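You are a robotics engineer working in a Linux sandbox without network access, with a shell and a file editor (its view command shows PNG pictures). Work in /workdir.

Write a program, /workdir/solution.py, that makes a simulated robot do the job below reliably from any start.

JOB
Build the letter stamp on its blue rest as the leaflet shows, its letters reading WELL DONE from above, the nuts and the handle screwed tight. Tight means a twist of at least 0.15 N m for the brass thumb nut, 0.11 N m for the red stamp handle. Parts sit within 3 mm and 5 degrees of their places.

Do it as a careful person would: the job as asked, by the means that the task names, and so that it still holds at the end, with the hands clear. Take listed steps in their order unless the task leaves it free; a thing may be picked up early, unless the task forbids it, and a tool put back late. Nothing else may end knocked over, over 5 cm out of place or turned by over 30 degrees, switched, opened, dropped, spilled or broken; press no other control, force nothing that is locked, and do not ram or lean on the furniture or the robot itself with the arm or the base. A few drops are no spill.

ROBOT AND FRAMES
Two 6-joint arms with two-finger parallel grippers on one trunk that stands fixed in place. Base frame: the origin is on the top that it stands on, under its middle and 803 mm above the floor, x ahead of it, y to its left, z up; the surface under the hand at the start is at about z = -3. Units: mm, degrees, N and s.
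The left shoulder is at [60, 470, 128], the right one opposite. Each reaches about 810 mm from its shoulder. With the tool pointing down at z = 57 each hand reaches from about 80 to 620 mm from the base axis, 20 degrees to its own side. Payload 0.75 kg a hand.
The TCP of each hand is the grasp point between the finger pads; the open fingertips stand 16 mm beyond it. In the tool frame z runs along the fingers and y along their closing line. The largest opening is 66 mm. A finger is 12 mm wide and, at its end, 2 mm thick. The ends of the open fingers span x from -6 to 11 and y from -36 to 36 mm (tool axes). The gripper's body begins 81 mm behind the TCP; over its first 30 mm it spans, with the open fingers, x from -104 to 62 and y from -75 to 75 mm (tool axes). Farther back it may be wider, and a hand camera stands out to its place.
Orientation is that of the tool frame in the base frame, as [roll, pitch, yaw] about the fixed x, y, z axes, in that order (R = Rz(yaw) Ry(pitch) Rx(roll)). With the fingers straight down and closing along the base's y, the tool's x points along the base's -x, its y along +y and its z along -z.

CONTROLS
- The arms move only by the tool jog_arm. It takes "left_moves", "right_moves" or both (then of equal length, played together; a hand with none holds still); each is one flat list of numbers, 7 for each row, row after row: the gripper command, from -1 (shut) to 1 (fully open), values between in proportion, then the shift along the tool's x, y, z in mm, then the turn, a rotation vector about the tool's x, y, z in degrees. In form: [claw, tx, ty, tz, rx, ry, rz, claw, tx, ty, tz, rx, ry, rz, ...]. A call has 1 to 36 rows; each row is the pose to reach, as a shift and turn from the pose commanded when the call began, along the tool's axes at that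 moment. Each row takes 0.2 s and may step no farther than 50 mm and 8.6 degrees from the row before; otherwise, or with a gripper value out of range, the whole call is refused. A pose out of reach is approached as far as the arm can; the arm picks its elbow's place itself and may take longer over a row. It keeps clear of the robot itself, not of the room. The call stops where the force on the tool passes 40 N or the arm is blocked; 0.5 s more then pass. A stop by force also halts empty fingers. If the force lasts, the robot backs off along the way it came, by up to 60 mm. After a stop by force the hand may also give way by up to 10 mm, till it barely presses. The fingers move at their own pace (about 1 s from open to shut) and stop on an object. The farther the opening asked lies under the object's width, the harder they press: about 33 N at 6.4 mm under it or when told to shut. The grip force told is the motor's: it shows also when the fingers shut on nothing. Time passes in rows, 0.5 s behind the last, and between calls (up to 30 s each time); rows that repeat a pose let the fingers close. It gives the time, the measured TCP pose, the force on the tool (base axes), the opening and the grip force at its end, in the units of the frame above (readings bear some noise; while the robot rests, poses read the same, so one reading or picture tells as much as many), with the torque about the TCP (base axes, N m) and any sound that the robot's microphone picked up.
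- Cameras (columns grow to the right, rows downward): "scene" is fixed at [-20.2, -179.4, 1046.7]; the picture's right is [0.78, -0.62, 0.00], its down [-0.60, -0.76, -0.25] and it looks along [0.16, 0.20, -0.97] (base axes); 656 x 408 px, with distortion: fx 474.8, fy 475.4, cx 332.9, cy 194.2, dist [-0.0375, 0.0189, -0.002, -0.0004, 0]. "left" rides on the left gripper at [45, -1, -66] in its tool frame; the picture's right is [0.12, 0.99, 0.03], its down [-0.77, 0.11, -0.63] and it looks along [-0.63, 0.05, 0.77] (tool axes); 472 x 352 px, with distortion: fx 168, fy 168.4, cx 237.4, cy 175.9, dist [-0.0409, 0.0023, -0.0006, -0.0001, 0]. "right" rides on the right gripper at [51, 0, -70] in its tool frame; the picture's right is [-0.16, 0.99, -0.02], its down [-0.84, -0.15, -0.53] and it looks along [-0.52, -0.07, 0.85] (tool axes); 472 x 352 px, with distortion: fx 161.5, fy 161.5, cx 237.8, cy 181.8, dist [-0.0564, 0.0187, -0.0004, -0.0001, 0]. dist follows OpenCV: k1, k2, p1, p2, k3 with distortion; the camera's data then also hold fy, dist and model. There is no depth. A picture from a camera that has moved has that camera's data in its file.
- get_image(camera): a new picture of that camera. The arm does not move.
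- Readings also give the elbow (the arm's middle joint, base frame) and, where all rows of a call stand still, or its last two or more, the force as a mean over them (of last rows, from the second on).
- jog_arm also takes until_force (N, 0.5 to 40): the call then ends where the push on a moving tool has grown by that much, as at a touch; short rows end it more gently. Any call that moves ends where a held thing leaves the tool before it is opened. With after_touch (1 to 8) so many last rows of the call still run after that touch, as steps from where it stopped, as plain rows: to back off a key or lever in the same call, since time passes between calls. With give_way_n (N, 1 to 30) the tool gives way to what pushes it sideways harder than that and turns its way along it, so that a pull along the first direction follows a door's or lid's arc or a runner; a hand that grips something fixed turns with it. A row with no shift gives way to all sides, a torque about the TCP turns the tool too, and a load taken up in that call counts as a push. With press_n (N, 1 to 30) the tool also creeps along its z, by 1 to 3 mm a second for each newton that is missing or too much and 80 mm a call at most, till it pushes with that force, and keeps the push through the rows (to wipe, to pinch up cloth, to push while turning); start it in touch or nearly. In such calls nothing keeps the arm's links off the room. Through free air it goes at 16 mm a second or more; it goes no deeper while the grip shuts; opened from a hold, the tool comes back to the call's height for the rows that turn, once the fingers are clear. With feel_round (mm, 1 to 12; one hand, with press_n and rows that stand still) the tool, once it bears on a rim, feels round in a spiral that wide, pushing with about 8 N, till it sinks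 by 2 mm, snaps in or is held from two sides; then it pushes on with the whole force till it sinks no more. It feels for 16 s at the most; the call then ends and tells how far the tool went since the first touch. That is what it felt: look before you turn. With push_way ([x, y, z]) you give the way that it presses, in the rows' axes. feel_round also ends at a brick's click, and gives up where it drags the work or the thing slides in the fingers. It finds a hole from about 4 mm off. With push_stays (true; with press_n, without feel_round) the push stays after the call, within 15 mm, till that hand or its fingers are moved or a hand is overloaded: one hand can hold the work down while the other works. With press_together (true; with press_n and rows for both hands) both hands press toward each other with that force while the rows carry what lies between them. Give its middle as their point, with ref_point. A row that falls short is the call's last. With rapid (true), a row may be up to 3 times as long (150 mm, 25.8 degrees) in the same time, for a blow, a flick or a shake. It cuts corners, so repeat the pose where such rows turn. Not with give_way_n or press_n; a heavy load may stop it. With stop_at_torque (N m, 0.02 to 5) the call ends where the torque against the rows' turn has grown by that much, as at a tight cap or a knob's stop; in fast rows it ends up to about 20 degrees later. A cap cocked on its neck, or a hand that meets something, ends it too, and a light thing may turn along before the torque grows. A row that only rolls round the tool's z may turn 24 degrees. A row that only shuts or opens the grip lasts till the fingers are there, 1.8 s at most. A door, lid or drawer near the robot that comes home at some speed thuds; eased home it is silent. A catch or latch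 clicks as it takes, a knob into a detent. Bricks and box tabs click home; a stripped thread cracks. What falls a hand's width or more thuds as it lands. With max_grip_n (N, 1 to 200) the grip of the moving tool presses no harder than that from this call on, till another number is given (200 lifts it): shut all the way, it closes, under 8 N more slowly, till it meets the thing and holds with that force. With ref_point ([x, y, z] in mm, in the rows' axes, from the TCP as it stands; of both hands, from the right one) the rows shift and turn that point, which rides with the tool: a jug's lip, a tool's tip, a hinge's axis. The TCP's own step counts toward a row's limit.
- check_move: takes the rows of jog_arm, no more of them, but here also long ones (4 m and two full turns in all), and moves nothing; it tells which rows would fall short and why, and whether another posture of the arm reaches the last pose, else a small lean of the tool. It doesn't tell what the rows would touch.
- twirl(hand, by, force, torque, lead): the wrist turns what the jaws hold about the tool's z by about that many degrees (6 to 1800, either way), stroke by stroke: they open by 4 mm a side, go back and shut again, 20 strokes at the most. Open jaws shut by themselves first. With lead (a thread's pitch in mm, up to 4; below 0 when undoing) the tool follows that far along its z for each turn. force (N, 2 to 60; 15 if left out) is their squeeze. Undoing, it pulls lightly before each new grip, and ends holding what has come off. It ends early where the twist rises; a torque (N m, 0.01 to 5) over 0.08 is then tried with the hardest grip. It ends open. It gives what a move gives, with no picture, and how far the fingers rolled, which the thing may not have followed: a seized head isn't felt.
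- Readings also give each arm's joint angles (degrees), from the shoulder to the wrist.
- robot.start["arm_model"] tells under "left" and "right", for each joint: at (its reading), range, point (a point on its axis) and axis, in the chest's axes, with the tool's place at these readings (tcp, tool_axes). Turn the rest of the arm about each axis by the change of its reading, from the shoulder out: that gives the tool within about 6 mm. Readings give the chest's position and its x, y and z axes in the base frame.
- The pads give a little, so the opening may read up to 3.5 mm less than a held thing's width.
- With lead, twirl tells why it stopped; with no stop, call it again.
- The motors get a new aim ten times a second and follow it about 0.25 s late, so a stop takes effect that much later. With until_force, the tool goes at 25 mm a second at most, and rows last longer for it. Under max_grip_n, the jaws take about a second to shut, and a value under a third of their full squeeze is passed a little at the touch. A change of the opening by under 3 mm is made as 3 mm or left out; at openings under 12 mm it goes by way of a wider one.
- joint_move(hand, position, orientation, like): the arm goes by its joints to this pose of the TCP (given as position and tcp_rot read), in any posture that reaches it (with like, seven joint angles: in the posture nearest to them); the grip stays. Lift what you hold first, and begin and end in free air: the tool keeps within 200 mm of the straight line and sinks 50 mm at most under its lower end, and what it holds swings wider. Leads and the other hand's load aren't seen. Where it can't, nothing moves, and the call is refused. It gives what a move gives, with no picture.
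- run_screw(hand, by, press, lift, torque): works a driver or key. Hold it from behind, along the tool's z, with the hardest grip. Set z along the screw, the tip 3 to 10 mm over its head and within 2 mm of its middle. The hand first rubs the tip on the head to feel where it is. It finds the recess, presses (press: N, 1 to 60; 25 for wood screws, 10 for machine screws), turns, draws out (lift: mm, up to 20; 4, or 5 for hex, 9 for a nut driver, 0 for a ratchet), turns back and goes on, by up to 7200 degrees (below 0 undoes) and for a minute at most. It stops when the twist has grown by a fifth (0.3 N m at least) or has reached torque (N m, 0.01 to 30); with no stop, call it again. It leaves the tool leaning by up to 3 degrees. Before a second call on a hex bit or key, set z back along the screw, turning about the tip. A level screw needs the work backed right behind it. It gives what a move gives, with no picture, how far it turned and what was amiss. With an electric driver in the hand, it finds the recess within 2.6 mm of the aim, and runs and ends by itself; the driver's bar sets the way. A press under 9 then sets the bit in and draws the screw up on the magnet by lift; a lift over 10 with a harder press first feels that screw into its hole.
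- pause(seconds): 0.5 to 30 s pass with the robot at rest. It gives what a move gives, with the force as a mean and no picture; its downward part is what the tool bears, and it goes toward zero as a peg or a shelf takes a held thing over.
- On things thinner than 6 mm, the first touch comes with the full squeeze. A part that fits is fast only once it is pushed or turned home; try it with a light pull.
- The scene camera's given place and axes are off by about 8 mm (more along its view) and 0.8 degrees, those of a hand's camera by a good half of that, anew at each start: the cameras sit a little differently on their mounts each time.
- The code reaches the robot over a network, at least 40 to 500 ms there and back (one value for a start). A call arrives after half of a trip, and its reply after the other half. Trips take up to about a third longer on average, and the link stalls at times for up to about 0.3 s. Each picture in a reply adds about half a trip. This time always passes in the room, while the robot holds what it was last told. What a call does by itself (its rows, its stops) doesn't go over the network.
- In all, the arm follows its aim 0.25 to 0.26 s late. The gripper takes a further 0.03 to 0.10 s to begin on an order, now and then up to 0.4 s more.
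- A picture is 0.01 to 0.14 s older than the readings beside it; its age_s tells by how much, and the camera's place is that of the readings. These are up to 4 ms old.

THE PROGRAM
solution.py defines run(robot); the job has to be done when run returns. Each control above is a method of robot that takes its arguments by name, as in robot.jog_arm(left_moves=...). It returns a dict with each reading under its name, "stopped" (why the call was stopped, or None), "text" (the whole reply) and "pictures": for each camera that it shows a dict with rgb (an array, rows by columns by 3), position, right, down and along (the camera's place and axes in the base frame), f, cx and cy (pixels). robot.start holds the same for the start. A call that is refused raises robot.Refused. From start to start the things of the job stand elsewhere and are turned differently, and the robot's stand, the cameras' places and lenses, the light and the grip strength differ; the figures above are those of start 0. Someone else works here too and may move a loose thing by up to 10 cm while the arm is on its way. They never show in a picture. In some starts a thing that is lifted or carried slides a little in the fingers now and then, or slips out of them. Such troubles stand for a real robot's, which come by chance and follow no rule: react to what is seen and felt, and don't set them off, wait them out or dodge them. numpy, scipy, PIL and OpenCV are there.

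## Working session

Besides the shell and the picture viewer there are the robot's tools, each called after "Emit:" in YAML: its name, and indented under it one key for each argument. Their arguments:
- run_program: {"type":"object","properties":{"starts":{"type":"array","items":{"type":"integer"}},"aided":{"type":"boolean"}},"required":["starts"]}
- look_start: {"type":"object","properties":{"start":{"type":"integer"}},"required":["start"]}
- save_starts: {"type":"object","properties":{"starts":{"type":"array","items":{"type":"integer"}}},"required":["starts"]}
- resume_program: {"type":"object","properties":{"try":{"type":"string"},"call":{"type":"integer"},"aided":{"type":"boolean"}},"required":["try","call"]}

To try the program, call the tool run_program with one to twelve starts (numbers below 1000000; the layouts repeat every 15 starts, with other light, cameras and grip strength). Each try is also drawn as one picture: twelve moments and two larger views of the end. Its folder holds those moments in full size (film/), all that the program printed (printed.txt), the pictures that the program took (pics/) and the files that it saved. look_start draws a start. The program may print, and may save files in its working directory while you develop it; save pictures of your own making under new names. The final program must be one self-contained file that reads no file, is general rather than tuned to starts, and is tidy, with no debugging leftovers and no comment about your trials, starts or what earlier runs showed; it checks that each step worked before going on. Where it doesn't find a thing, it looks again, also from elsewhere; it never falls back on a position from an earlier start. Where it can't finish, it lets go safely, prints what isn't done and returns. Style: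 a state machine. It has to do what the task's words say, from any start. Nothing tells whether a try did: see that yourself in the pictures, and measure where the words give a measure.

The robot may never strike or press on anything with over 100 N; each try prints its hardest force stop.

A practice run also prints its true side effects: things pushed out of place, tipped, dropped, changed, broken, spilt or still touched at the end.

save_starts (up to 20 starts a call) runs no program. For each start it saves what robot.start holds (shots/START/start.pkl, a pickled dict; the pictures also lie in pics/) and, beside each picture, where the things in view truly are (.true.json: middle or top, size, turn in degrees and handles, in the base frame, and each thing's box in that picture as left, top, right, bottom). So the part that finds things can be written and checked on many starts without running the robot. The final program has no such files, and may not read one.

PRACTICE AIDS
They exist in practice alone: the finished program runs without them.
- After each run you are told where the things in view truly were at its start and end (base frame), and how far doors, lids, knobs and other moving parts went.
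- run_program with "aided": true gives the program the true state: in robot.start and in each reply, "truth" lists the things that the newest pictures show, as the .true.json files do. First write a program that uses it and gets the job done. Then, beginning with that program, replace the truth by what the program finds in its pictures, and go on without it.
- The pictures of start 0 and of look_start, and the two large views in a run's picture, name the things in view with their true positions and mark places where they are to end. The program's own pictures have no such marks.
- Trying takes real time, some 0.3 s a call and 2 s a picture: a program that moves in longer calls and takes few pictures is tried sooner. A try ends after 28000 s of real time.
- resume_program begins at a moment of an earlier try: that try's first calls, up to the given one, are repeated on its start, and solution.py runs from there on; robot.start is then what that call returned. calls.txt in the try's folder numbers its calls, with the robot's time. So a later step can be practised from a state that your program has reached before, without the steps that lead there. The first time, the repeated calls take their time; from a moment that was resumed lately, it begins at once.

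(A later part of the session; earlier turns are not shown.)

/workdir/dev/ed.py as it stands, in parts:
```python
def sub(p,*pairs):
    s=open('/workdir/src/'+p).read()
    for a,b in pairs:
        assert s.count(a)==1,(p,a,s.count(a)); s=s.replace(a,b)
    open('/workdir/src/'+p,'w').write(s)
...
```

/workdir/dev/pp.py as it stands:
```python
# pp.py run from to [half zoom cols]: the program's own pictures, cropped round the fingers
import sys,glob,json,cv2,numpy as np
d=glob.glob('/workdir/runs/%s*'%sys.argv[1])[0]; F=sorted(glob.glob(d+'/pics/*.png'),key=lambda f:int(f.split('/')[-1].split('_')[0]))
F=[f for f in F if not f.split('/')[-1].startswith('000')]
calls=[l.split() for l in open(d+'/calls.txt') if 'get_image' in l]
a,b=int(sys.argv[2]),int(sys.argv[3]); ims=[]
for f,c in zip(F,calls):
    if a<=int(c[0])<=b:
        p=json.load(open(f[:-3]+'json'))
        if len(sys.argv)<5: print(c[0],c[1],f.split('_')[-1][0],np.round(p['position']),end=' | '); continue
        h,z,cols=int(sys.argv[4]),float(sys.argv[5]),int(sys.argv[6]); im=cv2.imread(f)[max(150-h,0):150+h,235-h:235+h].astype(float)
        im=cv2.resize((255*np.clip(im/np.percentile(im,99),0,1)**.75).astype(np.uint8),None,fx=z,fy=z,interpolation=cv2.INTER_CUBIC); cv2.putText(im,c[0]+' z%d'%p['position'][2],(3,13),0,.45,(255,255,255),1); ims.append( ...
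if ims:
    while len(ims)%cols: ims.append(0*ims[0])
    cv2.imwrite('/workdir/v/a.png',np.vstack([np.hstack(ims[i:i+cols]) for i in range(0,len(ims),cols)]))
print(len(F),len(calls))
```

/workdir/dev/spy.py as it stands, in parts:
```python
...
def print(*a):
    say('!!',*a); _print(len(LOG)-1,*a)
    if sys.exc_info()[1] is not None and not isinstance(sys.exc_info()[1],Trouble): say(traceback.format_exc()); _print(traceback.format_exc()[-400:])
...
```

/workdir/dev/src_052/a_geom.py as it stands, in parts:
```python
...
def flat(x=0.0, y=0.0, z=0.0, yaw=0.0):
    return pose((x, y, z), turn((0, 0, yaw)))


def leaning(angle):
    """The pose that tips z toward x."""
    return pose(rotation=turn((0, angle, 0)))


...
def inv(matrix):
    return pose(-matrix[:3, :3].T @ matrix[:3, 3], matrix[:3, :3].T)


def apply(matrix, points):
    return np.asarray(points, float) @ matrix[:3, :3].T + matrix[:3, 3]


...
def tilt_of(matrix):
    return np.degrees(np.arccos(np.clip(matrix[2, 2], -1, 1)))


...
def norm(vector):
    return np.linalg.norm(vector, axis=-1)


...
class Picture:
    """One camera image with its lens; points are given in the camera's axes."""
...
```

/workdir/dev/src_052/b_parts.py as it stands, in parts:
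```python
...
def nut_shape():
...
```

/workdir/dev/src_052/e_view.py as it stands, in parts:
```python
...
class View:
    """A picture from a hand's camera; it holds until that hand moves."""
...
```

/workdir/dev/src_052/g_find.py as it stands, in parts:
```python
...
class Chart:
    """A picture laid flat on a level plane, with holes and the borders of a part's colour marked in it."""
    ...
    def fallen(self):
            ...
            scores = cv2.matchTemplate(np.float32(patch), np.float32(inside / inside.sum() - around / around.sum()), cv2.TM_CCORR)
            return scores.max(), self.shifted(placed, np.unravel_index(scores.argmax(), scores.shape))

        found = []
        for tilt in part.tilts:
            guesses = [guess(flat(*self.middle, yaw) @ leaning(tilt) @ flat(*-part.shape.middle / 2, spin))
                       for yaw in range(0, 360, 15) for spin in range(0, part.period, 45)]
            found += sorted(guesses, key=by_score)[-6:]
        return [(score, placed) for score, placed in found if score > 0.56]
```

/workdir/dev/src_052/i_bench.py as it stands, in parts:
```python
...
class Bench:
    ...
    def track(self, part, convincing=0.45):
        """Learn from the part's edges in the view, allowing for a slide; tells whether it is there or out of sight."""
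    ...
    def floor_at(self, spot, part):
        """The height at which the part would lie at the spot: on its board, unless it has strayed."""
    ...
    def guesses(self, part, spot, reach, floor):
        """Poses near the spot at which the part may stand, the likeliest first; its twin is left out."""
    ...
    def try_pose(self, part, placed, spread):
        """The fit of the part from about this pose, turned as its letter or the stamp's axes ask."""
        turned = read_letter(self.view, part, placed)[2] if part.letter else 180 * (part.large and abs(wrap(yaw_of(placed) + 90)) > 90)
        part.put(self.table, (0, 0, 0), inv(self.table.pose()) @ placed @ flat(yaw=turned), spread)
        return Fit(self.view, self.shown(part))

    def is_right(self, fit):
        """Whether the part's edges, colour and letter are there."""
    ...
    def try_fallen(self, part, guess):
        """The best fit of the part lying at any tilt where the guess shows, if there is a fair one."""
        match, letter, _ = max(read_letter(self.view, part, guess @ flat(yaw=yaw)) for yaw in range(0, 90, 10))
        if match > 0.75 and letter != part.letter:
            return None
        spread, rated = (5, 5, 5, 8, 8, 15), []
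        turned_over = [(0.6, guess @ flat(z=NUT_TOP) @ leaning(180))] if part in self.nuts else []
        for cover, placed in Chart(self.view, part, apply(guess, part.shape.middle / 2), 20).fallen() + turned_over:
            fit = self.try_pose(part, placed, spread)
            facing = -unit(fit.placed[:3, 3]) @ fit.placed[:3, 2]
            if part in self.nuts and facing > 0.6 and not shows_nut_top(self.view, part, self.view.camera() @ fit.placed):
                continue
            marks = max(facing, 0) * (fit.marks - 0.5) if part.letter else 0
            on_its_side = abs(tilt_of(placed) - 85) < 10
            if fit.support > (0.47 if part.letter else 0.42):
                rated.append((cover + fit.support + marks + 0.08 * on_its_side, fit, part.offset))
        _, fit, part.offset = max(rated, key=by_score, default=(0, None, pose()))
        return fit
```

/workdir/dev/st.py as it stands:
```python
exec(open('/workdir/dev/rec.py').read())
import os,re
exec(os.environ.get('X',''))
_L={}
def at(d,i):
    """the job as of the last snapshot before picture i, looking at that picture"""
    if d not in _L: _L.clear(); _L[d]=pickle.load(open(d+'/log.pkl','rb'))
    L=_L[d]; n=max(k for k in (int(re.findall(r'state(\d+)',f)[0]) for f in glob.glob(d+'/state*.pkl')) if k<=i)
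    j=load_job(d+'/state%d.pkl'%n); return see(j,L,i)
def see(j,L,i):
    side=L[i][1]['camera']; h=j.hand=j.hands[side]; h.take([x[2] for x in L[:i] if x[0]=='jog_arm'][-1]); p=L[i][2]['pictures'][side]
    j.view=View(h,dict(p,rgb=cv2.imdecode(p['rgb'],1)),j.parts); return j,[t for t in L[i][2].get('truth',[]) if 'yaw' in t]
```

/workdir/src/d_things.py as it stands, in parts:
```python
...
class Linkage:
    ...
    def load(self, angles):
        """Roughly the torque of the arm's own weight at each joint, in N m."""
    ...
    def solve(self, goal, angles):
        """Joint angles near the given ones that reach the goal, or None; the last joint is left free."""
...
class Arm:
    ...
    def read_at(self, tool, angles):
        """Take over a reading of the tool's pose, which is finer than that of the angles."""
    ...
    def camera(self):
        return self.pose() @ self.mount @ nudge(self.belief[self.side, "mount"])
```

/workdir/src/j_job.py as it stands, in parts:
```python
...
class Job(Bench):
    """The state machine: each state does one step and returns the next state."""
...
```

View /workdir/runs/052_start94/film.png

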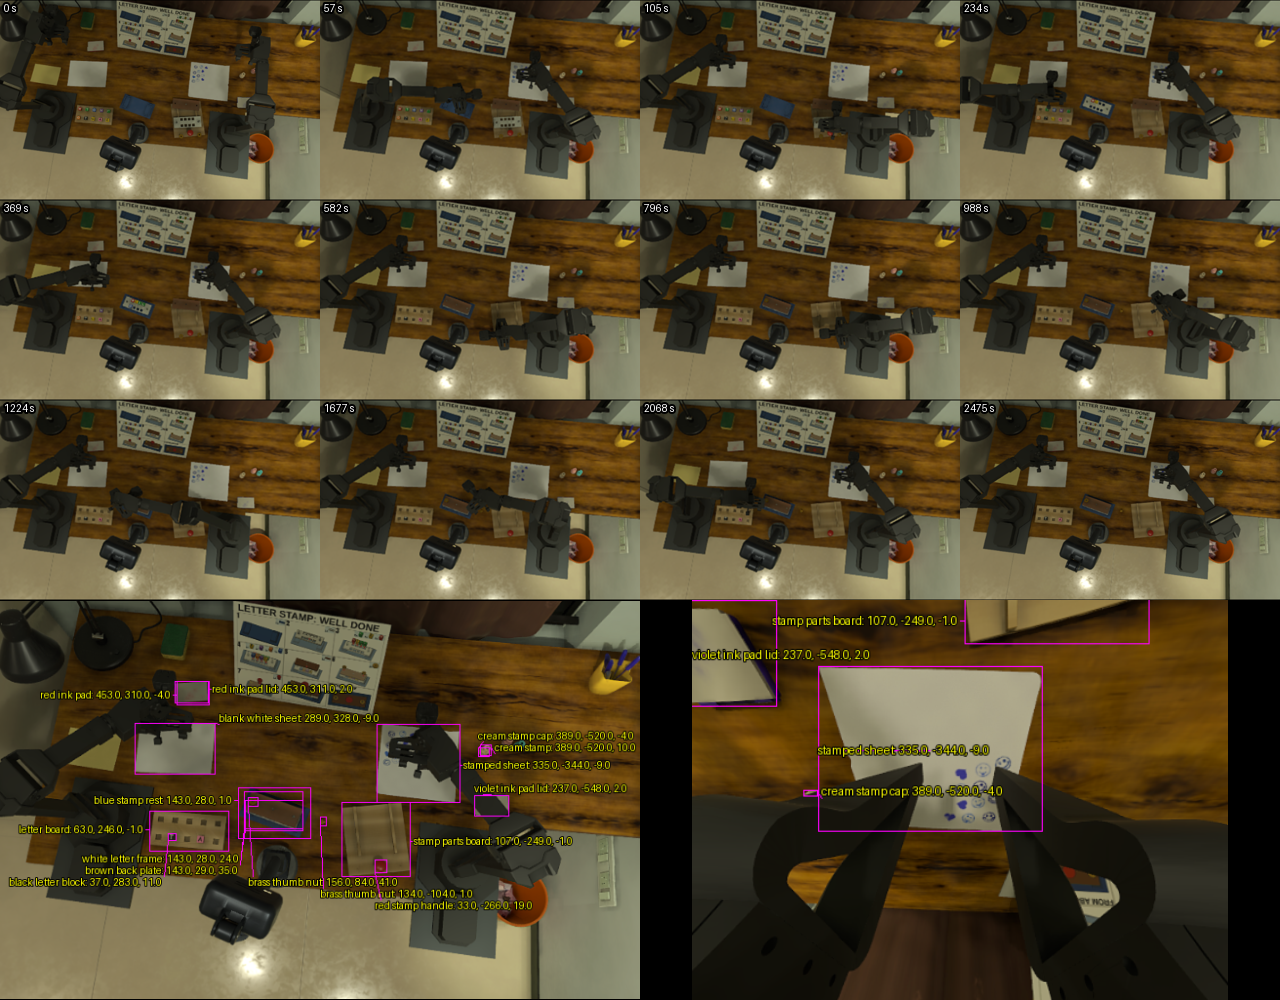

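```bash
cd /workdir && cat > dev/pq.py <<'E'
# pq.py run from to x y z [half zoom cols max]: the program's pictures cropped round a world point
import sys,glob,json,cv2,numpy as np
d=glob.glob('/workdir/runs/%s*'%sys.argv[1])[0]; F=sorted(glob.glob(d+'/pics/*.png'),key=lambda f:int(f.split('/')[-1].split('_')[0]))
F=[f for f in F if not f.split('/')[-1].startswith('000')]
calls=[l.split() for l in open(d+'/calls.txt') if 'get_image' in l]
a,b=int(sys.argv[2]),int(sys.argv[3]); P=np.array(sys.argv[4:7],float); h,z,cols,mx=int(sys.argv[7]),float(sys.argv[8]),int(sys.argv[9]),int(sys.argv[10]); ims=[]; seen=[]
for f,c in zip(F,calls):
    if a<=int(c[0])<=b:
        p=json.load(open(f[:-3]+'json')); v=P-p['position']; q=[v@p[k] for k in('right','down','along')]
        u,w=int(p['cx']+p['f']*q[0]/q[2]),int(p['cy']+p['f']*q[1]/q[2])
        if q[2]<10 or not(h<u<472-h and h<w<230) or np.linalg.norm(v)>215 or any(np.linalg.norm(s-p['position'])<8 for s in seen): continue
        seen.append(np.array(p['position']))
        im=cv2.imread(f)[w-h:w+h,u-h:u+h].astype(float)
        im=cv2.resize((255*np.clip(im/np.percentile(im,99.5),0,1)**.85).astype(np.uint8),None,fx=z,fy=z,interpolation=cv2.INTER_CUBIC); cv2.putText(im,c[0]+' d%d'%np.linalg.norm(v),(3,13),0,.45,(255,255,255),1); ims.append(im)
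ims=ims[:mx]
while len(ims)%cols: ims.append(0*ims[0])
cv2.imwrite('/workdir/v/a.png',np.vstack([np.hstack(ims[i:i+cols]) for i in range(0,len(ims),cols)]))
E
python dev/pp.py 052_start94 425 480; python dev/pq.py 052_start94 440 1230 134 -104 1 45 2.6 5 15
```

```text
439 788.2 r [141.  44. 165.] | 441 796.3 r [  37. -352.  112.] | 444 799.9 r [  39. -353.   86.] | 451 819.7 r [  66. -167.  197.] | 453 822.5 r [  79. -247.  195.] | 455 825.6 r [ 110. -122.  161.] | 457 831.3 r [  -6. -246.  196.] | 459 834.6 r [ 172. -289.  161.] | 461 838.2 r [ 151. -292.  161.] | 463 841.9 r [ 113. -300.  160.] | 465 846.0 r [  33. -274.  161.] | 467 849.7 r [  56. -313.  161.] | 469 854.2 r [ 149. -205.  160.] | 471 859.0 r [ 164. -249.  196.] | 473 861.5 r [ 164. -211.  161.] | 475 867.3 r [ 99. -16. 195.] | 477 870.3 r [ 20.  61. 160.] | 479 876.5 r [103. -99. 160.] | 509 509
```

View /workdir/v/a.png

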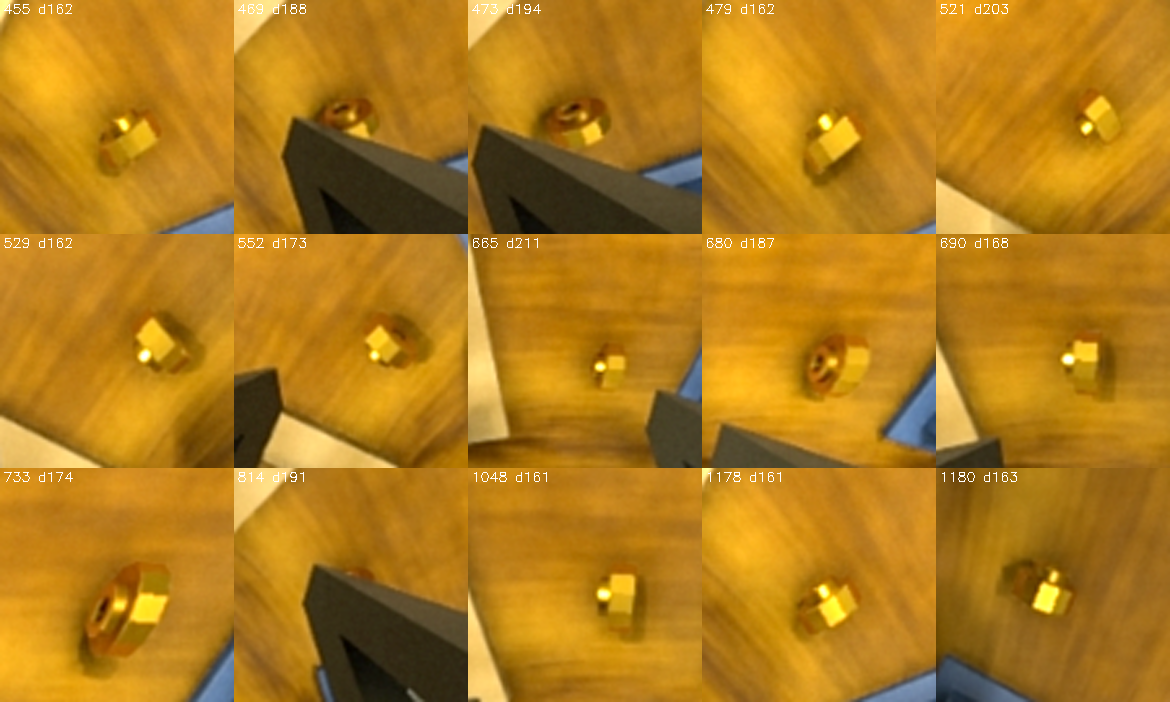

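```bash
cd /workdir && cat src/e_view.py; sed -n 90,217p src/a_geom.py; grep -n "def nut_shape" -A12 src/b_parts.py; grep -n "^NUT" src/b_parts.py
```

```text
# ------------------------------------------------------------------ seeing

GAMMA = 2.2


class Edges:
    """A thing's edge points in a picture, and the picture's contrast across each of them.

    slope tells how far each point moves across its edge, in pixels, when the thing shifts
    (mm) or turns (degrees) in the camera's axes or grows (percent).
    """

    def __init__(self, view, thing, placed, scale):
        picture = self.picture = view.picture
        points, along, tint, seen = thing.shape.seen_from(inv(placed)[:3, 3] / scale)
        spots = apply(placed, points * scale)
        arms = spots - apply(placed, thing.shape.middle * scale)
        pixels = picture.project(spots)
        keep = np.flatnonzero(seen & (spots[:, 2] > 20) & (norm(spots) < 270) & picture.inside(pixels, 4))
        if thing is not view.fingers:
            keep = keep[~thing.shape.hides(inv(placed)[:3, 3] / scale, points[keep])]
            keep = keep[~view.hidden(spots[keep], thing)]
        self.pixels, self.tint, spots, arms = pixels[keep], tint[keep], spots[keep], arms[keep]
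        self.marks = np.isin(keep, np.flatnonzero(thing.shape.rows[:, 16]))
        self.along = unit(picture.project(spots + 0.2 * along[keep] @ placed[:3, :3].T) - self.pixels)
        self.across = np.c_[-self.along[:, 1], self.along[:, 0]]
        shift = ((picture.project(spots[:, None] + 0.01 * np.eye(3)) - self.pixels[:, None]) * self.across[:, None]).sum(2) * 100
        self.slope = np.c_[shift, np.radians(np.cross(arms, shift)), (shift * arms).sum(1) / 100]
        apart = self.pixels[None] - self.pixels[:, None]
        gap, lengthwise = (abs((apart * way[:, None]).sum(2)) for way in (self.across, self.along))
        crowded = (gap > 0.5) & (gap < 2.2) & (lengthwise < 4) & (abs(self.along @ self.along.T) > 0.95)
        self.trust = np.where(crowded.any(1), 0.2, 1.0)

    def scan(self, reach):
        steps = np.arange(-reach - 0.5, reach + 0.6, 0.5)
        line = self.pixels[:, None] + steps[:, None] * self.across[:, None]
        values = sum(self.picture.sample(line + aside * self.along[:, None]) for aside in (-1.3, 0, 1.3)) / 3
        if reach < 6:  # A blurred edge is steepest at its true place only in linear light.
            level = values.mean(1, keepdims=True) + 10
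            values = level / GAMMA * (np.maximum(values + 10, 0) / level) ** GAMMA
        fall = values[:, :-2] - values[:, 2:]
        self.contrast = np.where(self.tint.any(1)[:, None], np.maximum((fall * self.tint[:, None]).sum(2), 0), 0.7 * norm(fall))
        self.steps, self.reach = steps[1:-1], reach
        self.strength = self.contrast ** 2 / (self.contrast ** 2 + self.picture.faint ** 2)

    def search(self, mean, cov, prior_mean, prior_weight, chance):
        """The change of pose that puts most points on contrast, by narrowing random draws."""
        strength = (self.strength + 0.5 * self.contrast / (self.contrast + 25)) * np.sqrt(self.trust)[:, None]
        best = mean
        for _ in range(7):
            blur = np.sqrt(np.median(((self.slope @ cov) * self.slope).sum(1))) / 2
            wide = ndimage.maximum_filter1d(strength, 1 + 2 * int(blur), axis=1)
            wide = ndimage.gaussian_filter1d(wide, blur + 0.5, axis=1)
            draws = mean + chance.standard_normal((1500, 7)) @ np.linalg.cholesky(cov + 1e-6 * np.eye(7)).T
            places = np.clip(np.rint((draws @ self.slope.T + self.reach) * 2).astype(int), 0, len(self.steps) - 1)
            off = draws - prior_mean
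            score = wide[np.arange(len(wide)), places].sum(1) - 0.3 * ((off @ prior_weight) * off).sum(1)
            order = np.argsort(-score)[:30]
            best, mean, cov = draws[order[:5]].mean(0), draws[order].mean(0), np.cov(draws[order].T) * 1.3
            if blur < 0.3:
                break
        return best

    def match(self, expected, tolerance):
        """For each point the offset of the clearest edge near the expected one, and its weight."""
        before, here, after = self.contrast[:, :-2], self.contrast[:, 1:-1], self.contrast[:, 2:]
        places = self.steps[1:-1] + np.clip(0.25 * (before - after) / np.minimum(before - 2 * here + after, -1e-6), -1, 1)
        score = (here >= before) * (here > after) * np.sqrt(here) * np.exp(-0.5 * ((places - expected[:, None]) / tolerance) ** 2)
        pick = np.arange(len(score)), score.argmax(1)
        near = np.maximum(0, 1 - ((places[pick] - expected) / (2 * tolerance)) ** 2) ** 2
        return places[pick], self.strength[:, 1:-1][pick] * near * (score[pick] > 0) * self.trust


class Fit:
    """A thing's pose in a camera's axes that best explains the picture, given the belief."""

    PIXEL_ERROR = 0.4

    def __init__(self, view, thing):
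        self.view, self.thing = view, thing
        self.placed, self.scale = inv(view.camera()) @ thing.pose(), thing.size()
        self.floor = np.r_[np.add((0.06, 0.06, 0.15), thing.slack), np.multiply((0.15, 0.15, 0.1), thing.shaky), 0.15 * np.sqrt(thing.shaky)]
        self.count, self.support, self.marks, self.surprise = 0, 0.0, 1.0, 0.0
        slope = view.belief.slope(self.miss)[1]
        cov = slope @ view.belief.cov @ slope.T + np.diag(self.floor ** 2)
        prior_weight, moved = np.linalg.inv(cov), np.zeros(7)
        for share in (1.0, 0.2, 0.0):
            edges = self.edges = Edges(view, thing, self.placed, self.scale)
            if len(edges.pixels) < 10:
                return
            doubt = share * np.sqrt(np.percentile(((edges.slope @ cov) * edges.slope).sum(1), 90))
            edges.scan(int(min(3.5 * doubt + 4, 50)))
            step = np.zeros(7)
            if doubt > 0.9:
                step = edges.search(step, cov * (1.3 * share) ** 2, -moved, prior_weight, view.chance)
            for tolerance in (1.5, 1.0, 0.7, 0.6) if share else (0.7, 0.6):
                offsets, weights = edges.match(edges.slope @ step, tolerance)
                weighted = edges.slope.T * weights / self.PIXEL_ERROR ** 2
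                self.weight = weighted @ edges.slope
                step = np.linalg.solve(self.weight + prior_weight, weighted @ offsets - prior_weight @ moved)
            self.pull = weighted @ offsets - self.weight @ step
            middle = apply(self.placed, thing.shape.middle * self.scale) + step[:3]
            self.scale *= 1 + step[6] / 100
            self.placed = pose(middle, turn(step[3:6]) @ self.placed[:3, :3]) @ pose(-thing.shape.middle * self.scale)
            moved += step
        self.count, self.support = edges.trust.sum(), weights.sum() / edges.trust.sum()
        if edges.marks.any():
            self.marks = weights[edges.marks].sum() / edges.trust[edges.marks].sum()
        self.surprise = np.sqrt(moved @ prior_weight @ moved)

    def miss(self):
        """How the believed pose and scale differ from the fitted ones."""
        believed, size, middle = inv(self.view.camera()) @ self.thing.pose(), self.thing.size(), self.thing.shape.middle
        return np.r_[apply(believed, middle * size) - apply(self.placed, middle * self.scale),
                     turn_of(believed @ inv(self.placed)), 100 * (size / self.scale - 1)]

    def accept(self):
        self.view.belief.learn(self.miss, self.weight, self.pull, self.floor)


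class View:
    """A picture from a hand's camera; it holds until that hand moves."""

    def __init__(self, arm, data, things):
        self.belief, self.camera, self.things = arm.belief, arm.camera, things
        self.picture, self.fingers = Picture(data), Fingers(arm)
        self.chance = np.random.default_rng(0)
        arm.read_at(self.picture.told @ inv(arm.mount), arm.angles)

    def hidden(self, spots, looked_for):
        """Which points, in the camera's axes, lie behind the fingers or another thing."""
        hidden, camera = np.zeros(len(spots), bool), self.camera()
        for thing in [self.fingers] + [thing for thing in self.things if thing.known and thing not in looked_for.members]:
            back = inv(thing.pose()) @ camera
            hidden |= thing.shape.hides(back[:3, 3] / thing.scale(), apply(back, spots) / thing.scale(),
                                        1.0 if thing is self.fingers else -0.3)
        return hidden

    def colours(self, points, thing):
        """The picture at these points of a thing, whatever its exposure; NaN where they do not show."""
        spots = apply(inv(self.camera()), points)
        pixels = self.picture.project(spots)
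        shown = self.picture.inside(pixels) & ~self.hidden(spots, thing)
        return np.where(shown[:, None], self.picture.sample(pixels[None])[0] / self.picture.rgb.mean((0, 1)), np.nan)

    def clear(self):
        """An image that is 1 where the fingers leave the view clear."""
        picture, back = self.picture, inv(self.fingers.pose()) @ self.camera()
        pixels = np.dstack(np.meshgrid(np.arange(2, picture.width, 4), np.arange(2, picture.height, 4)))
        hidden = self.fingers.shape.hides(back[:3, 3], apply(back, 300 * picture.rays(pixels)), 2.0)
        return cv2.resize(np.float32(~hidden).reshape(pixels.shape[:2]), (picture.width, picture.height))
        smooth = cv2.blur(self.rgb, (3, 1))
        self.faint = 1.0 + 1.5 * np.median(norm(smooth[1:] - smooth[:-1]))

    def project(self, points):
        depth = np.maximum(points[..., 2], 1.0)
        x, y = points[..., 0] / depth, points[..., 1] / depth
        k1, k2, p1, p2, k3 = self.dist
        r2 = np.minimum(x * x + y * y, 4.5)
        gain = 1 + r2 * (k1 + r2 * (k2 + r2 * k3))
        u = x * gain + 2 * p1 * x * y + p2 * (r2 + 2 * x * x)
        v = y * gain + p1 * (r2 + 2 * y * y) + 2 * p2 * x * y
        return np.stack([u, v], -1) * self.focal + self.centre

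    def rays(self, pixels):
        lens = np.array([[self.focal[0], 0, self.centre[0]], [0, self.focal[1], self.centre[1]], [0, 0, 1]])
        stop = (cv2.TERM_CRITERIA_COUNT, 30, 0)
        pixels = np.asarray(pixels, float).reshape(-1, 1, 2)
        flat_rays = cv2.undistortPointsIter(pixels, lens, self.dist, None, None, stop)[:, 0]
        return np.c_[flat_rays, np.ones(len(flat_rays))]

    def inside(self, pixels, margin=2):
        return ((pixels >= margin) & (pixels <= np.array([self.width, self.height]) - 1 - margin)).all(-1)

    def sample(self, pixels, image=None):
        """Values of the image at a two-dimensional array of pixels."""
        image = self.rgb if image is None else image
        spots = np.clip(pixels, -5, 2000).astype(np.float32)
        return cv2.remap(image, spots, None, cv2.INTER_CUBIC, borderMode=cv2.BORDER_REPLICATE)


# ------------------------------------------------------------------ shapes

ANY = (0.0, 0.0, 0.0)


def rectangle(length, width, x=0.0, y=0.0):
    return np.array([[1, -1], [1, 1], [-1, 1], [-1, -1]]) * [length / 2, width / 2] + [x, y]


def polygon(diameter, x=0.0, y=0.0, sides=16):
    angles = np.arange(sides) * 2 * np.pi / sides
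    return np.c_[np.cos(angles), np.sin(angles)] * diameter / 2 / np.cos(np.pi / sides) + [x, y]


class Shape:
    """Points along a rigid thing's edges, and the convex solids that can hide them.

    An edge point has a direction, the normals of its two faces, and a tint: the mix of
    colours that falls off across its outline (ANY where that is not known). Marks are
    the edges of holes and letters. The level is the height of the edges that show best.
    """

    def __init__(self, spacing, level):
        self.spacing, self.middle, self.radius = spacing, np.array([0.0, 0, level]), 0.0
        self.rows, self.solids, self.holes = [], [], []

    def edge(self, start, end, face, other, tint, outline_only=False, mark=False):
        count = max(1, int(norm(end - start) / self.spacing + 0.37))
        for share in (np.arange(count) + 0.8) / (count + 0.6):
            self.rows.append(np.r_[start + share * (end - start), unit(end - start), face, other, tint, outline_only, mark])

    def prism(self, corners, low, high, tint=ANY, foot=True, creases=True):
        up = np.array([0.0, 0, 1])
        sides = np.roll(corners, -1, 0) - corners
        normals = unit(np.c_[sides[:, 1], -sides[:, 0], np.zeros(len(sides))])
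        for i, (a, b) in enumerate(zip(corners, np.roll(corners, -1, 0))):
            self.edge(np.r_[a, high], np.r_[b, high], up, normals[i], tint, not creases)
            self.edge(np.r_[a, low], np.r_[a, high], normals[i - 1], normals[i], tint, not creases or len(corners) > 4)
            if foot:
                self.edge(np.r_[a, low], np.r_[b, low], normals[i], -up, tint, not creases)
        limits = np.r_[(normals[:, :2] * corners).sum(1), high, -low]
        self.solids.append((np.vstack([normals, up, -up]), limits))

    def hole(self, corners, high, tint=ANY, facing=1):
        if facing > 0:
            self.holes.append(np.r_[corners.mean(0), high])
        for a, b in zip(corners, np.roll(corners, -1, 0)):
            wall = unit(np.array([a[1] - b[1], b[0] - a[0], 0]))
            self.edge(np.r_[b, high], np.r_[a, high], np.array([0.0, 0, facing]), wall, tint, mark=True)

    def lump(self, corners):
        planes = np.unique(ConvexHull(corners).equations.round(4), axis=0)
        self.solids.append((planes[:, :3], -planes[:, 3]))

    def lathe(self, profile, tint, sides=24):
        """A convex turned solid, given by its diameter at several heights."""
        rings = np.array([np.insert(polygon(width, sides=sides), 2, height, axis=1) for height, width in profile])
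        onward, up = np.roll(rings, -1, 1), np.tile([0.0, 0, 1], (1, sides, 1))
        faces = np.vstack([-up, unit(np.cross((onward - rings)[:-1], np.diff(rings, axis=0))), up])
        for i, j in np.ndindex(len(rings), sides):
            self.edge(rings[i, j], onward[i, j], faces[i + 1, j], faces[i, j], tint, True)
            if i:
                self.edge(rings[i - 1, j], rings[i, j], faces[i, j - 1], faces[i, j], tint, True)
        self.lump(rings.reshape(-1, 3))

    def done(self):
        self.rows = np.array(self.rows)
        self.radius = norm(self.rows[:, :3]).max()
        return self

    def seen_from(self, eye):
        """Edge points, their directions and tints, and which of them face the eye.

        Each direction is signed so that the thing lies to its left, seen from the eye.
        """
        points, along, face, other, tint = (self.rows[:, i:i + 3] for i in range(0, 15, 3))
        sight = eye - points
        first, second = (sight * face).sum(1) > 0, (sight * other).sum(1) > 0
        facing = np.where(self.rows[:, 15] > 0, first ^ second, first | second)
        along = along * np.where(first, 1, -1)[:, None]
        plain = first & second & ((face[:, 2] < 0.9) | (tint.sum(1) < 0.9))
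        return points, along, tint * ~plain[:, None], facing

    def gap(self, points):
        """About how far the nearest of the points lies outside the solids."""
        return min((points @ normals.T - limits).max(1).min() for normals, limits in self.solids)

    def hides(self, eye, points, grown=-0.1):
        """Which of the points lie behind this shape, grown by so much, seen from the eye."""
        sight = eye - points
        hidden = np.zeros(len(points), bool)
        for normals, limits in self.solids:
            speed = sight @ normals.T + 1e-9
            reach = (limits + grown - points @ normals.T) / speed
            enter = np.where(speed < 0, reach, 0).max(1)
            leave = np.where(speed > 0, reach, 1).min(1)
            hidden |= np.maximum(enter, 0) < leave
        return hidden
106:def nut_shape():
107-    shape = Shape(2.0, NUT_TOP)
108-    shape.prism(polygon(NUT_WIDTH, sides=18), BOSS_TOP, NUT_TOP)
109-    shape.prism(polygon(BOSS_WIDTH, sides=12), 0, BOSS_TOP)
110-    shape.hole(polygon(NUT_HOLE, sides=14), NUT_TOP)
111-    shape.hole(polygon(NUT_HOLE, sides=14), 0, facing=-1)
112-    return shape.done()
113-
114-
115-def handle_shape():
116-    shape = Shape(2.0, HANDLE_KNOB[2][0])
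117-    shape.lathe(HANDLE_FOOT, RED)
118-    shape.lathe(HANDLE_KNOB, RED)
12:NUT_WIDTH, NUT_TOP, NUT_HOLE, BOSS_WIDTH, BOSS_TOP = 21.70, 12.20, 7.70, 12.00, 3.10
```

```bash
cd /workdir && cat dev/n4.py dev/n5.py; cat dev/xh.py; ls -la /tmp/nuts.pkl; ls -d runs/04[6-9]* runs/05[01]*
```

```text
exec(open('/workdir/dev/st.py').read())
OUT=[]
BOSS_WIDTH=12
for d in sorted(glob.glob('/workdir/runs/03[5-9]*')+glob.glob('/workdir/runs/04*')):
    if not os.path.exists(d+'/say.txt'): continue
    for line in open(d+'/say.txt'):
        m=re.match(r' look (\d+).*\| guess (\d\.\d+)@(-?\d+),(-?\d+).* nu:',line)
        if not m: continue
        i=int(m[1]); spot=np.array([float(m[3]),float(m[4])])
        try: j,T=at(d,i)
        except Exception as e: continue
        j.track(j.view.fingers,0.75); part=j.nuts[1]
        for n in j.nuts: n.carrier=None
        part.hint=None
        T=[t for t in T if 'centre' in t and max(t['size'][:2])<60]
        t=min(T,key=lambda t:norm(np.array(t['centre'][:2])-spot),default=None)
        name=(t['name'][:10],t.get('tilt')) if t and norm(np.array(t['centre'][:2])-spot)<14 else ('none',0)
        g=j.guesses(part,spot,25,j.floor_at(spot,part))[0]
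        r=[]
        for NUT_HOLE in (6.3,7,7.7):
            part.shape=nut_shape(); f=j.try_pose(part,g[1],(2.5,2.5,2.5,.1,.1,7)); r+=[f.support,f.marks]
        ticks=np.arange(-20,21)/2
        face=face_values(j.view,part,g[1],np.dstack(np.meshgrid(ticks,ticks)))@np.float32([.3,.5,.2])
        sheet=cv2.circle(np.zeros((401,401),np.float32),(200,200),58,1,-1); sheet=-cv2.GaussianBlur(sheet,None,12)[60:-60:10,60:-60:10]
        dot=cv2.matchTemplate(face,sheet,cv2.TM_CCOEFF_NORMED).max()
        print(d[-11:],i,name,'%.2f'%g[0],np.round(r,2),'dot %.2f let %.2f'%(dot,read_letter(j.view,part,g[1])[0]))
exec(open('/workdir/dev/st.py').read())
import io
OUT=[]
for d in sorted(glob.glob('/workdir/runs/03[59]*')+glob.glob('/workdir/runs/04*')):
    if not os.path.exists(d+'/say.txt'): continue
    for line in open(d+'/say.txt'):
        m=re.match(r' look (\d+).*\| guess (\d\.\d+)@(-?\d+),(-?\d+).* nu:',line)
        if not m: continue
        i=int(m[1]); spot=np.array([float(m[3]),float(m[4])])
        try: j,T=at(d,i)
        except Exception as e: continue
        j.track(j.view.fingers,0.75); part=j.nuts[1]
        for n in j.nuts: n.carrier=None
        T=[t for t in T if 'centre' in t and max(t['size'][:2])<60]
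        t=min(T,key=lambda t:norm(np.array(t['centre'][:2])-spot),default=None)
        name=(t['name'][:5],t.get('tilt')) if t and norm(np.array(t['centre'][:2])-spot)<18 else ('none',0)
        for h in j.hands.values(): h.reply=None
        OUT.append((d[-11:-8]+'_'+d[-2:],i,name,spot,j))
pickle.dump(OUT,open('/tmp/nuts.pkl','wb'))
ims=[crop(j,(*spot,12),20,3,[],'%s %d %s%s'%(r[4:],i,n[0][0],n[1])) for r,i,n,spot,j in OUT if r[:3]=='043' and (n[0]!='brass' or n[1]>5)]
print(len(OUT),len(ims)); grid(ims,9)
# drop a nut again and again
rng=np.random.default_rng(int(_time.time()*1000)%9999); N=[0]
_init=Job.__init__
def init(j,r):
    _init(j,r); j.all_steps=j.steps
Job.__init__=init
def tru(j):
    p=j.part; c=p.pose()[:2,3] if p.known else p.hint
    T=[t for t in TRUTH[0] if 'thumb nut' in t['name'] and 'centre' in t]
    t=min(T,key=lambda t:norm(t['centre'][:2]-c),default=None)
    return t and (t['centre'],t['tilt'])
def choose(j):
    _snap(j)
    for j.part in (j.frame,j.plate,j.nuts[1],j.nuts[0]):
        if not j.part.known:
            j.find(j.part)
            if j.part.hint is not None: _print(len(LOG)-1,'found',fm(j.part.point(z=6)[:3,3],0),'tilt %.0f'%tilt_of(j.part.pose()),'true',tru(j))
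    if _time.time()-T0>1150: return j.finish
    j.use('right'); return j.grasp
T0=_time.time()
Job.choose=choose
def carry(j):
    p=j.part; h=j.hand; h.lift(25,step=12); N[0]+=1; p.troubles=0; p.set_downs=0; p.failed_grips=[]
    g=h.pose(); g[2,3]=TRAVEL_HEIGHT; h.move(g); j.look(p); _print(len(LOG)-1,'held tilt %.0f'%tilt_of(p.pose()),tru(j))
    g[:2,3]=rng.uniform((60,-300),(260,-140)); h.travel(g)
    h.move(pose(g[:3,3],turn((rng.uniform(-25,25),rng.uniform(-25,25),0))@g[:3,:3]))
    h.open_to(p.opening); h.move(g); raise Trouble('dropped')
Job.carry=carry
def _sd(j): _print(len(LOG)-1,'set down')
wrapm(Job,'set_down',None,_sd)
Job.gets_home=lambda j,g:True
-rw-r--r-- 1 agent agent 262022433 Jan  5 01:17 /tmp/nuts.pkl
runs/046_start65
runs/047_start65
runs/048_start65
runs/049_start65
runs/050_start64
runs/050_start76
runs/050_start80
runs/050_start83
runs/050_start85
runs/050_start86
runs/050_start87
runs/050_start88
runs/051_start83
```

Emit:
save_starts:
  starts: [94]

```text
shots/94: start.pkl, pics/000_scene.true.json, pics/000_right.true.json, pics/000_left.true.json
```

```bash
cd /workdir && cat dev/st.py dev/n7.py; cat runs/052_start94/pics/$(ls runs/052_start94/pics | grep json | sed -n 200p)
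```

```text
exec(open('/workdir/dev/rec.py').read())
import os,re
exec(os.environ.get('X',''))
_L={}
def at(d,i):
    """the job as of the last snapshot before picture i, looking at that picture"""
    if d not in _L: _L.clear(); _L[d]=pickle.load(open(d+'/log.pkl','rb'))
    L=_L[d]; n=max(k for k in (int(re.findall(r'state(\d+)',f)[0]) for f in glob.glob(d+'/state*.pkl')) if k<=i)
    j=load_job(d+'/state%d.pkl'%n); return see(j,L,i)
def see(j,L,i):
    side=L[i][1]['camera']; h=j.hand=j.hands[side]; h.take([x[2] for x in L[:i] if x[0]=='jog_arm'][-1]); p=L[i][2]['pictures'][side]
    j.view=View(h,dict(p,rgb=cv2.imdecode(p['rgb'],1)),j.parts); return j,[t for t in L[i][2].get('truth',[]) if 'yaw' in t]
exec(open('/workdir/dev/st.py').read())
OUT=pickle.load(open('/tmp/nuts.pkl','rb')); R=[]; ok=0
for r,i,name,spot,j in OUT:
    part=j.nuts[1]; part.hint=None; part.carrier=None
    g=j.guesses(part,spot,25,j.floor_at(spot,part))[0]; res=[]
    for part.hint in (None,spot):
        f=j.try_pose(part,g[1],(2.5,2.5,2.5 if part.hint is None else 8,.1,.1,7)); res.append(bool(j.is_right(f)))
    if not f.count: continue
    if name==('brass',0) and all(res): ok+=1; continue
    f2=None if res[1] else j.try_fallen(part,g[1])
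    R.append((name,r,i,res,f2 and 'tilt %.0f s %.2f'%(tilt_of(j.view.camera()@f2.placed),f2.support)))
print(ok)
for x in sorted(R,key=lambda x:x[0]): print(*x)
{"position": [71.1, 230.7, 196.5], "right": [0.1068, 0.9937, 0.0322], "down": [0.7937, -0.1048, 0.5993], "along": [0.5989, -0.0384, -0.7999], "f": 248.3, "cx": 226.1, "cy": 172.8, "fy": 248.3, "dist": [-0.0718, -0.0081, 0.0004, 0.0008, 0], "model": "radial", "age_s": 0.04}
```

```bash
cd /workdir && cat > dev/n9.py <<'E'
# dataset from the clean run 052_94
exec(open('/workdir/dev/st.py').read())
import json,copy
st=pickle.load(open('/workdir/shots/94/start.pkl','rb'))
class R: start=st
d='/workdir/runs/052_start94'; F=sorted(glob.glob(d+'/pics/*.png'),key=lambda f:int(f.split('/')[-1].split('_')[0]))
F=[f for f in F if not f.split('/')[-1].startswith('000')]
calls=[int(l.split()[0]) for l in open(d+'/calls.txt') if 'get_image' in l]
OUT=[];seen=[]
for f,c in zip(F,calls):
    p=json.load(open(f[:-3]+'json'))
    if c<450 or not 150<p['position'][2]<170 or any(norm(s-p['position'])<6 for s in seen): continue
    seen.append(np.array(p['position']))
    j=Job(R); j.robot=None; side=f.split('_')[-1][:-4]; h=j.hand=j.hands[side]
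    for x in j.hands.values(): x.robot=x.reply=None
    p['rgb']=cv2.imread(f)[...,::-1]
    tool=Picture(p).told@inv(h.mount); h.angles=h.linkage.solve(tool,h.angles); h.read=None; h.read_at(tool,h.angles)
    j.belief.mean[j.belief.slots[j.table]]=-5
    j.view=View(h,p,j.parts); j.track(j.view.fingers,0.75)
    spot=(tool@flat(x=15))[:2,3]
    OUT.append(('052_94',c,('brass',90) if norm(spot-(134,-104))<30 else ('none',0),spot,j))
old=pickle.load(open('/tmp/nuts.pkl','rb'))
print(len(OUT),sum(o[2][0]=='brass' for o in OUT))
OUT+=[o for o in old if o[2]!=('brass',0)]
import collections; print(collections.Counter(o[2] for o in OUT))
pickle.dump(OUT,open('/tmp/nuts2.pkl','wb'))
E
cat > dev/na.py <<'E'
exec(open('/workdir/dev/st.py').read())
import collections,multiprocessing as mp
OUT=pickle.load(open('/tmp/nuts2.pkl','rb'))
def one(k):
    r,i,name,spot,j=OUT[k]
    part=j.nuts[1]; part.hint=spot; part.carrier=None; part.shape=nut_shape()
    g=j.guesses(part,spot,25,j.floor_at(spot,part))[0]
    f=j.try_pose(part,g[1],(2.5,2.5,8,.1,.1,7))
    if not j.is_right(f): f=j.try_fallen(part,g[1])
    if not f: return None
    P=j.view.camera()@f.placed
    return '%s/%d:%.0f,%.0f,s%.2f'%(r[4:],i,tilt_of(P),np.degrees(np.arctan2(P[1,2],P[0,2])),f.support)
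res=mp.Pool(8).map(one,range(len(OUT)))
G=collections.defaultdict(list)
for o,x in zip(OUT,res): G[o[2] if o[2][0]=='brass' else ('other',0),o[0]=='052_94'].append(x)
for k in sorted(G): print(k,'%d/%d'%(sum(map(bool,G[k])),len(G[k])),*filter(None,G[k]))
E
nproc; OMP_NUM_THREADS=1 python dev/n9.py; time OMP_NUM_THREADS=1 python dev/na.py
```

```text
2
95 7
Counter({('none', 0): 105, ('yello', 0): 13, ('brass', 90): 8, ('brass', 180): 6, ('brass', 143): 4, ('brass', 179): 1, ('brass', 24): 1, ('brass', 1): 1, ('brass', 13): 1})
(('brass', 1), False) 1/1 70/74:1,-118,s0.78
(('brass', 13), False) 1/1 70/95:0,25,s0.54
(('brass', 24), False) 0/1
(('brass', 90), False) 0/1
(('brass', 90), True) 4/7 94/455:163,62,s0.42 94/529:170,-46,s0.47 94/1178:171,0,s0.53 94/1180:175,33,s0.42
(('brass', 143), False) 4/4 68/524:142,55,s0.61 68/612:157,-4,s0.58 68/644:151,56,s0.60 68/655:141,55,s0.61
(('brass', 179), False) 1/1 60/78:176,138,s0.51
(('brass', 180), False) 6/6 62/101:172,60,s0.53 62/114:167,-103,s0.62 62/158:160,55,s0.63 62/170:178,-156,s0.62 62/182:179,-80,s0.70 62/255:168,16,s0.50
(('other', 0), False) 1/30 60/106:169,50,s0.55
(('other', 0), True) 6/88 94/481:2,-76,s0.81 94/543:177,-179,s0.42 94/549:4,-172,s0.75 94/552:167,-43,s0.46 94/569:167,-16,s0.44 94/690:172,-172,s0.43
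real	2m2.175s
user	3m55.191s
sys	0m1.669s
```

```bash
cd /workdir && cat > dev/nb.py <<'E'
exec(open('/workdir/dev/st.py').read())
OUT=pickle.load(open('/tmp/nuts2.pkl','rb')); ims=[]
for r,i,name,spot,j in OUT:
    if name[0]!='brass' or name[1] not in(90,143,24): continue
    part=j.nuts[1]; part.hint=spot; part.carrier=None; part.shape=nut_shape()
    g=j.guesses(part,spot,25,j.floor_at(spot,part))[0]
    c=Chart(j.view,part,apply(g[1],part.shape.middle/2),20)
    L=np.log(np.maximum(c.rgb,0)+20); ground=ndimage.median_filter(L[::3,::3],(17,17,1)); D=L-cv2.resize(ground,L.shape[:2])
    n=len(D); far=np.hypot(*np.mgrid[:n,:n]-n//2)>24
    d=D[far]; d=d[norm(d)<np.percentile(norm(d),75)]
    W=np.linalg.inv(d.T@d/len(d)+1e-4*np.eye(3)); m=((D@W)*D).sum(2); P=m/(m+15)
    G=np.sqrt(sum(ndimage.gaussian_gradient_magnitude(L[...,k],1)**2 for k in range(3))); G=G**2/(G**2+(3*np.median(G))**2)
    im=np.vstack([np.clip(c.rgb/np.percentile(c.rgb,99.5),0,1),np.dstack([P]*3),np.dstack([G]*3)])
    ims.append(cv2.resize(np.uint8(255*im[...,::-1]),None,fx=1,fy=1)[:,12:-12])
    res=[]
    for yaw in range(0,360,30):
        f=j.try_pose(part,flat(*c.middle[:2],c.middle[2]+4,yaw)@leaning(90)@flat(z=-6.5),(5,5,5,8,8,15)); P=j.view.camera()@f.placed
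        res.append((f.support,np.degrees(np.arctan2(P[1,2],P[0,2])),tilt_of(P),f.count))
    print(r,i,name,*['%.2f/%.0f/%.0f/n%d'%x for x in sorted(res)[::-1][:4]])
cv2.imwrite('/workdir/v/a.png',np.hstack(ims))
E
OMP_NUM_THREADS=1 python dev/nb.py
```

```text
052_94 455 ('brass', 90) 0.55/92/87/n57 0.53/-178/100/n80 0.46/104/89/n45 0.46/-92/101/n51
052_94 479 ('brass', 90) 0.67/89/92/n68 0.57/88/90/n53 0.49/26/82/n85 0.47/-78/92/n74
052_94 529 ('brass', 90) 0.56/93/94/n50 0.49/-84/98/n53 0.46/-25/91/n53 0.45/4/83/n50
052_94 958 ('brass', 90) 0.60/90/88/n47 0.54/85/91/n56 0.51/-79/92/n63 0.49/16/76/n58
052_94 1048 ('brass', 90) 0.61/-91/90/n57 0.61/83/95/n74 0.60/89/92/n80 0.48/152/91/n46
052_94 1178 ('brass', 90) 0.67/-99/101/n79 0.54/76/91/n53 0.50/76/90/n49 0.50/4/79/n50
052_94 1180 ('brass', 90) 0.61/81/83/n66 0.58/91/79/n81 0.55/-100/95/n46 0.53/73/84/n81
042_68 524 ('brass', 143) 0.43/-112/67/n71 0.41/123/105/n56 0.39/-27/93/n64 0.39/-62/66/n72
042_68 612 ('brass', 143) 0.46/-30/82/n68 0.45/174/103/n51 0.43/42/85/n65 0.42/-95/95/n72
042_68 644 ('brass', 143) 0.48/-96/96/n53 0.45/1/105/n62 0.43/178/76/n66 0.42/85/78/n48
042_68 655 ('brass', 143) 0.42/-92/67/n72 0.40/-9/90/n46 0.40/91/113/n64 0.38/128/103/n55
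043_61 62 ('brass', 24) 0.45/176/98/n50 0.44/-95/93/n47 0.42/17/76/n35 0.40/-78/90/n46
043_61 78 ('brass', 90) 0.54/-83/76/n57 0.51/103/96/n49 0.50/11/92/n26 0.47/-114/96/n55
```

View /workdir/v/a.png

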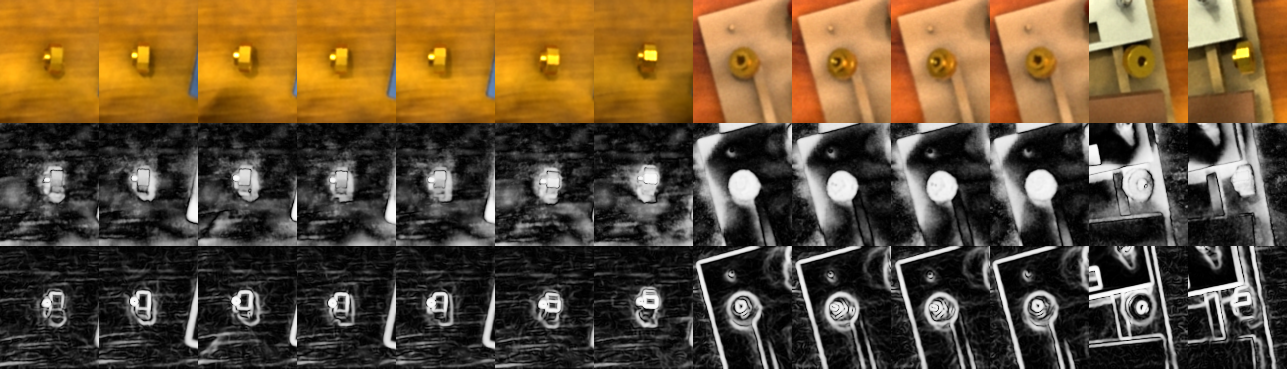

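```bash
cd /workdir && python - <<'E'
exec(open('/workdir/dev/ed.py').read())
sub('g_find.py',
('''        return [(score, placed) for score, placed in found if score > 0.56]
''','''        found = [(score, placed) for score, placed in found if score > 0.56]
        if not found and not part.letter:  # Its colour does not stand out from the ground, so its edges have to tell.
            found = [(0.5, flat(*self.middle, yaw) @ leaning(90) @ flat(-4, 0, -part.shape.middle[2] / 2)) for yaw in range(0, 360, 20)]
        return found
'''))
sub('i_bench.py',
('''            if fit.support > (0.47 if part.letter else 0.42):''','''            if fit.support > max(0.47 if part.letter else 0.42, 1.05 - cover):'''))
E
sed -i 's/Pool(8)/Pool(2)/' dev/na.py; head -c 600 dev/rec.py; time OMP_NUM_THREADS=1 python dev/na.py
```

```text
exec(open('/workdir/dev/lib.py').read())
def load_job(f):
    class Un(pickle.Unpickler):
        def persistent_load(s,n): return None if n in('robot','none') else globals()[n]
    j=Un(open(f,'rb')).load()
    for b in j.blocks: b.shape=block_shape(b.letter)
    return j
def records(pat,tags):
    for d in sorted(sum((glob.glob(f'/workdir/runs/{p}*') for p in pat.split(',')),[])):
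        L=pickle.load(open(d+'/log.pkl','rb'))
        for i,tag,spot in pickle.load(open(d+'/rec.pkl','rb')):
            if any(tag.startswith(t) for t in tags):
                j=load_job(d+'/state%d.pkl'%i); n,(('brass', 1), False) 1/1 70/74:1,-118,s0.78
(('brass', 13), False) 1/1 70/95:0,25,s0.54
(('brass', 24), False) 0/1
(('brass', 90), False) 0/1
(('brass', 90), True) 5/7 94/529:85,-94,s0.70 94/958:93,-92,s0.56 94/1048:92,90,s0.62 94/1178:100,-99,s0.74 94/1180:84,80,s0.61
(('brass', 143), False) 4/4 68/524:142,55,s0.61 68/612:157,-4,s0.58 68/644:151,56,s0.60 68/655:141,55,s0.61
(('brass', 179), False) 1/1 60/78:174,130,s0.52
(('brass', 180), False) 6/6 62/101:172,60,s0.53 62/114:167,-103,s0.62 62/158:160,55,s0.63 62/170:178,-156,s0.62 62/182:179,-80,s0.70 62/255:169,11,s0.49
(('other', 0), False) 10/30 56/58:97,172,s0.58 56/66:113,-180,s0.65 60/106:169,50,s0.55 60/108:93,-87,s0.78 60/112:83,3,s0.64 60/120:97,-176,s0.68 70/120:99,161,s0.84 70/128:105,-83,s0.72 70/136:102,161,s0.82 70/138:98,-174,s0.72
(('other', 0), True) 71/88 94/459:91,-76,s0.66 94/461:91,-77,s0.77 94/463:87,104,s0.75 94/467:93,-76,s0.70 94/469:83,103,s0.73 94/473:83,102,s0.79 94/477:80,-121,s0.64 94/481:2,-76,s0.81 94/491:102,166,s0.72 94/502:108,179,s0.66 94/504:93,178,s0.73 94/506:98,178,s0.76 94/510:83,-1,s0.68 94/514:99,-179,s0.67 94/516:111,-179,s0.64 94/518:80,1,s0.69 94/527:94,-168,s0.84 94/531:96,-178,s0.60 94/533:76,-77,s0.82 94/535:75,-78,s0.89 94/537:76,-77,s0.85 94/543:76,-78,s0.87 94/549:4,-172,s0.75 94/552:106,83,s0.73 94/556:110,166,s0.60 94/567:99,88,s0.67 94/569:89,88,s0.62 94/578:98,88,s0.68 94/582:94,178,s0.62 94/584:86,-2,s0.71 94/588:96,-179,s0.71 94/590:84,1,s0.65 94/611:77,-78,s0.81 94/647:107,165,s0.72 94/662:96,-179,s0.66 94/676:104,-170,s0.60 94/678:96,103,s0.77 94/680:88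,-77,s0.76 94/682:67,-78,s0.67 94/684:83,-78,s0.78 94/690:100,83,s0.64 94/697:78,76,s0.74 94/705:73,-4,s0.57 94/710:78,86,s0.57 94/714:102,179,s0.55 94/722:103,-179,s0.55 94/741:106,-178,s0.67 94/747:102,-168,s0.66 94/769:99,178,s0.74 94/771:104,-94,s0.64 94/775:98,178,s0.71 94/785:93,175,s0.69 94/814:83,104,s0.73 94/845:98,179,s0.67 94/874:87,103,s0.78 94/905:89,-93,s0.69 94/913:103,-94,s0.62 94/961:95,-85,s0.58 94/976:86,-1,s0.77 94/1019:92,-167,s0.66 94/1027:96,-166,s0.67 94/1059:107,178,s0.59 94/1075:99,178,s0.63 94/1077:107,178,s0.67 94/1093:90,89,s0.65 94/1117:101,-91,s0.70 94/1123:94,-92,s0.62 94/1139:85,-1,s0.68 94/1197:87,103,s0.71 94/1221:87,104,s0.74 94/1225:82,103,s0.58
real	2m32.165s
user	4m38.999s
sys	0m5.311s
```

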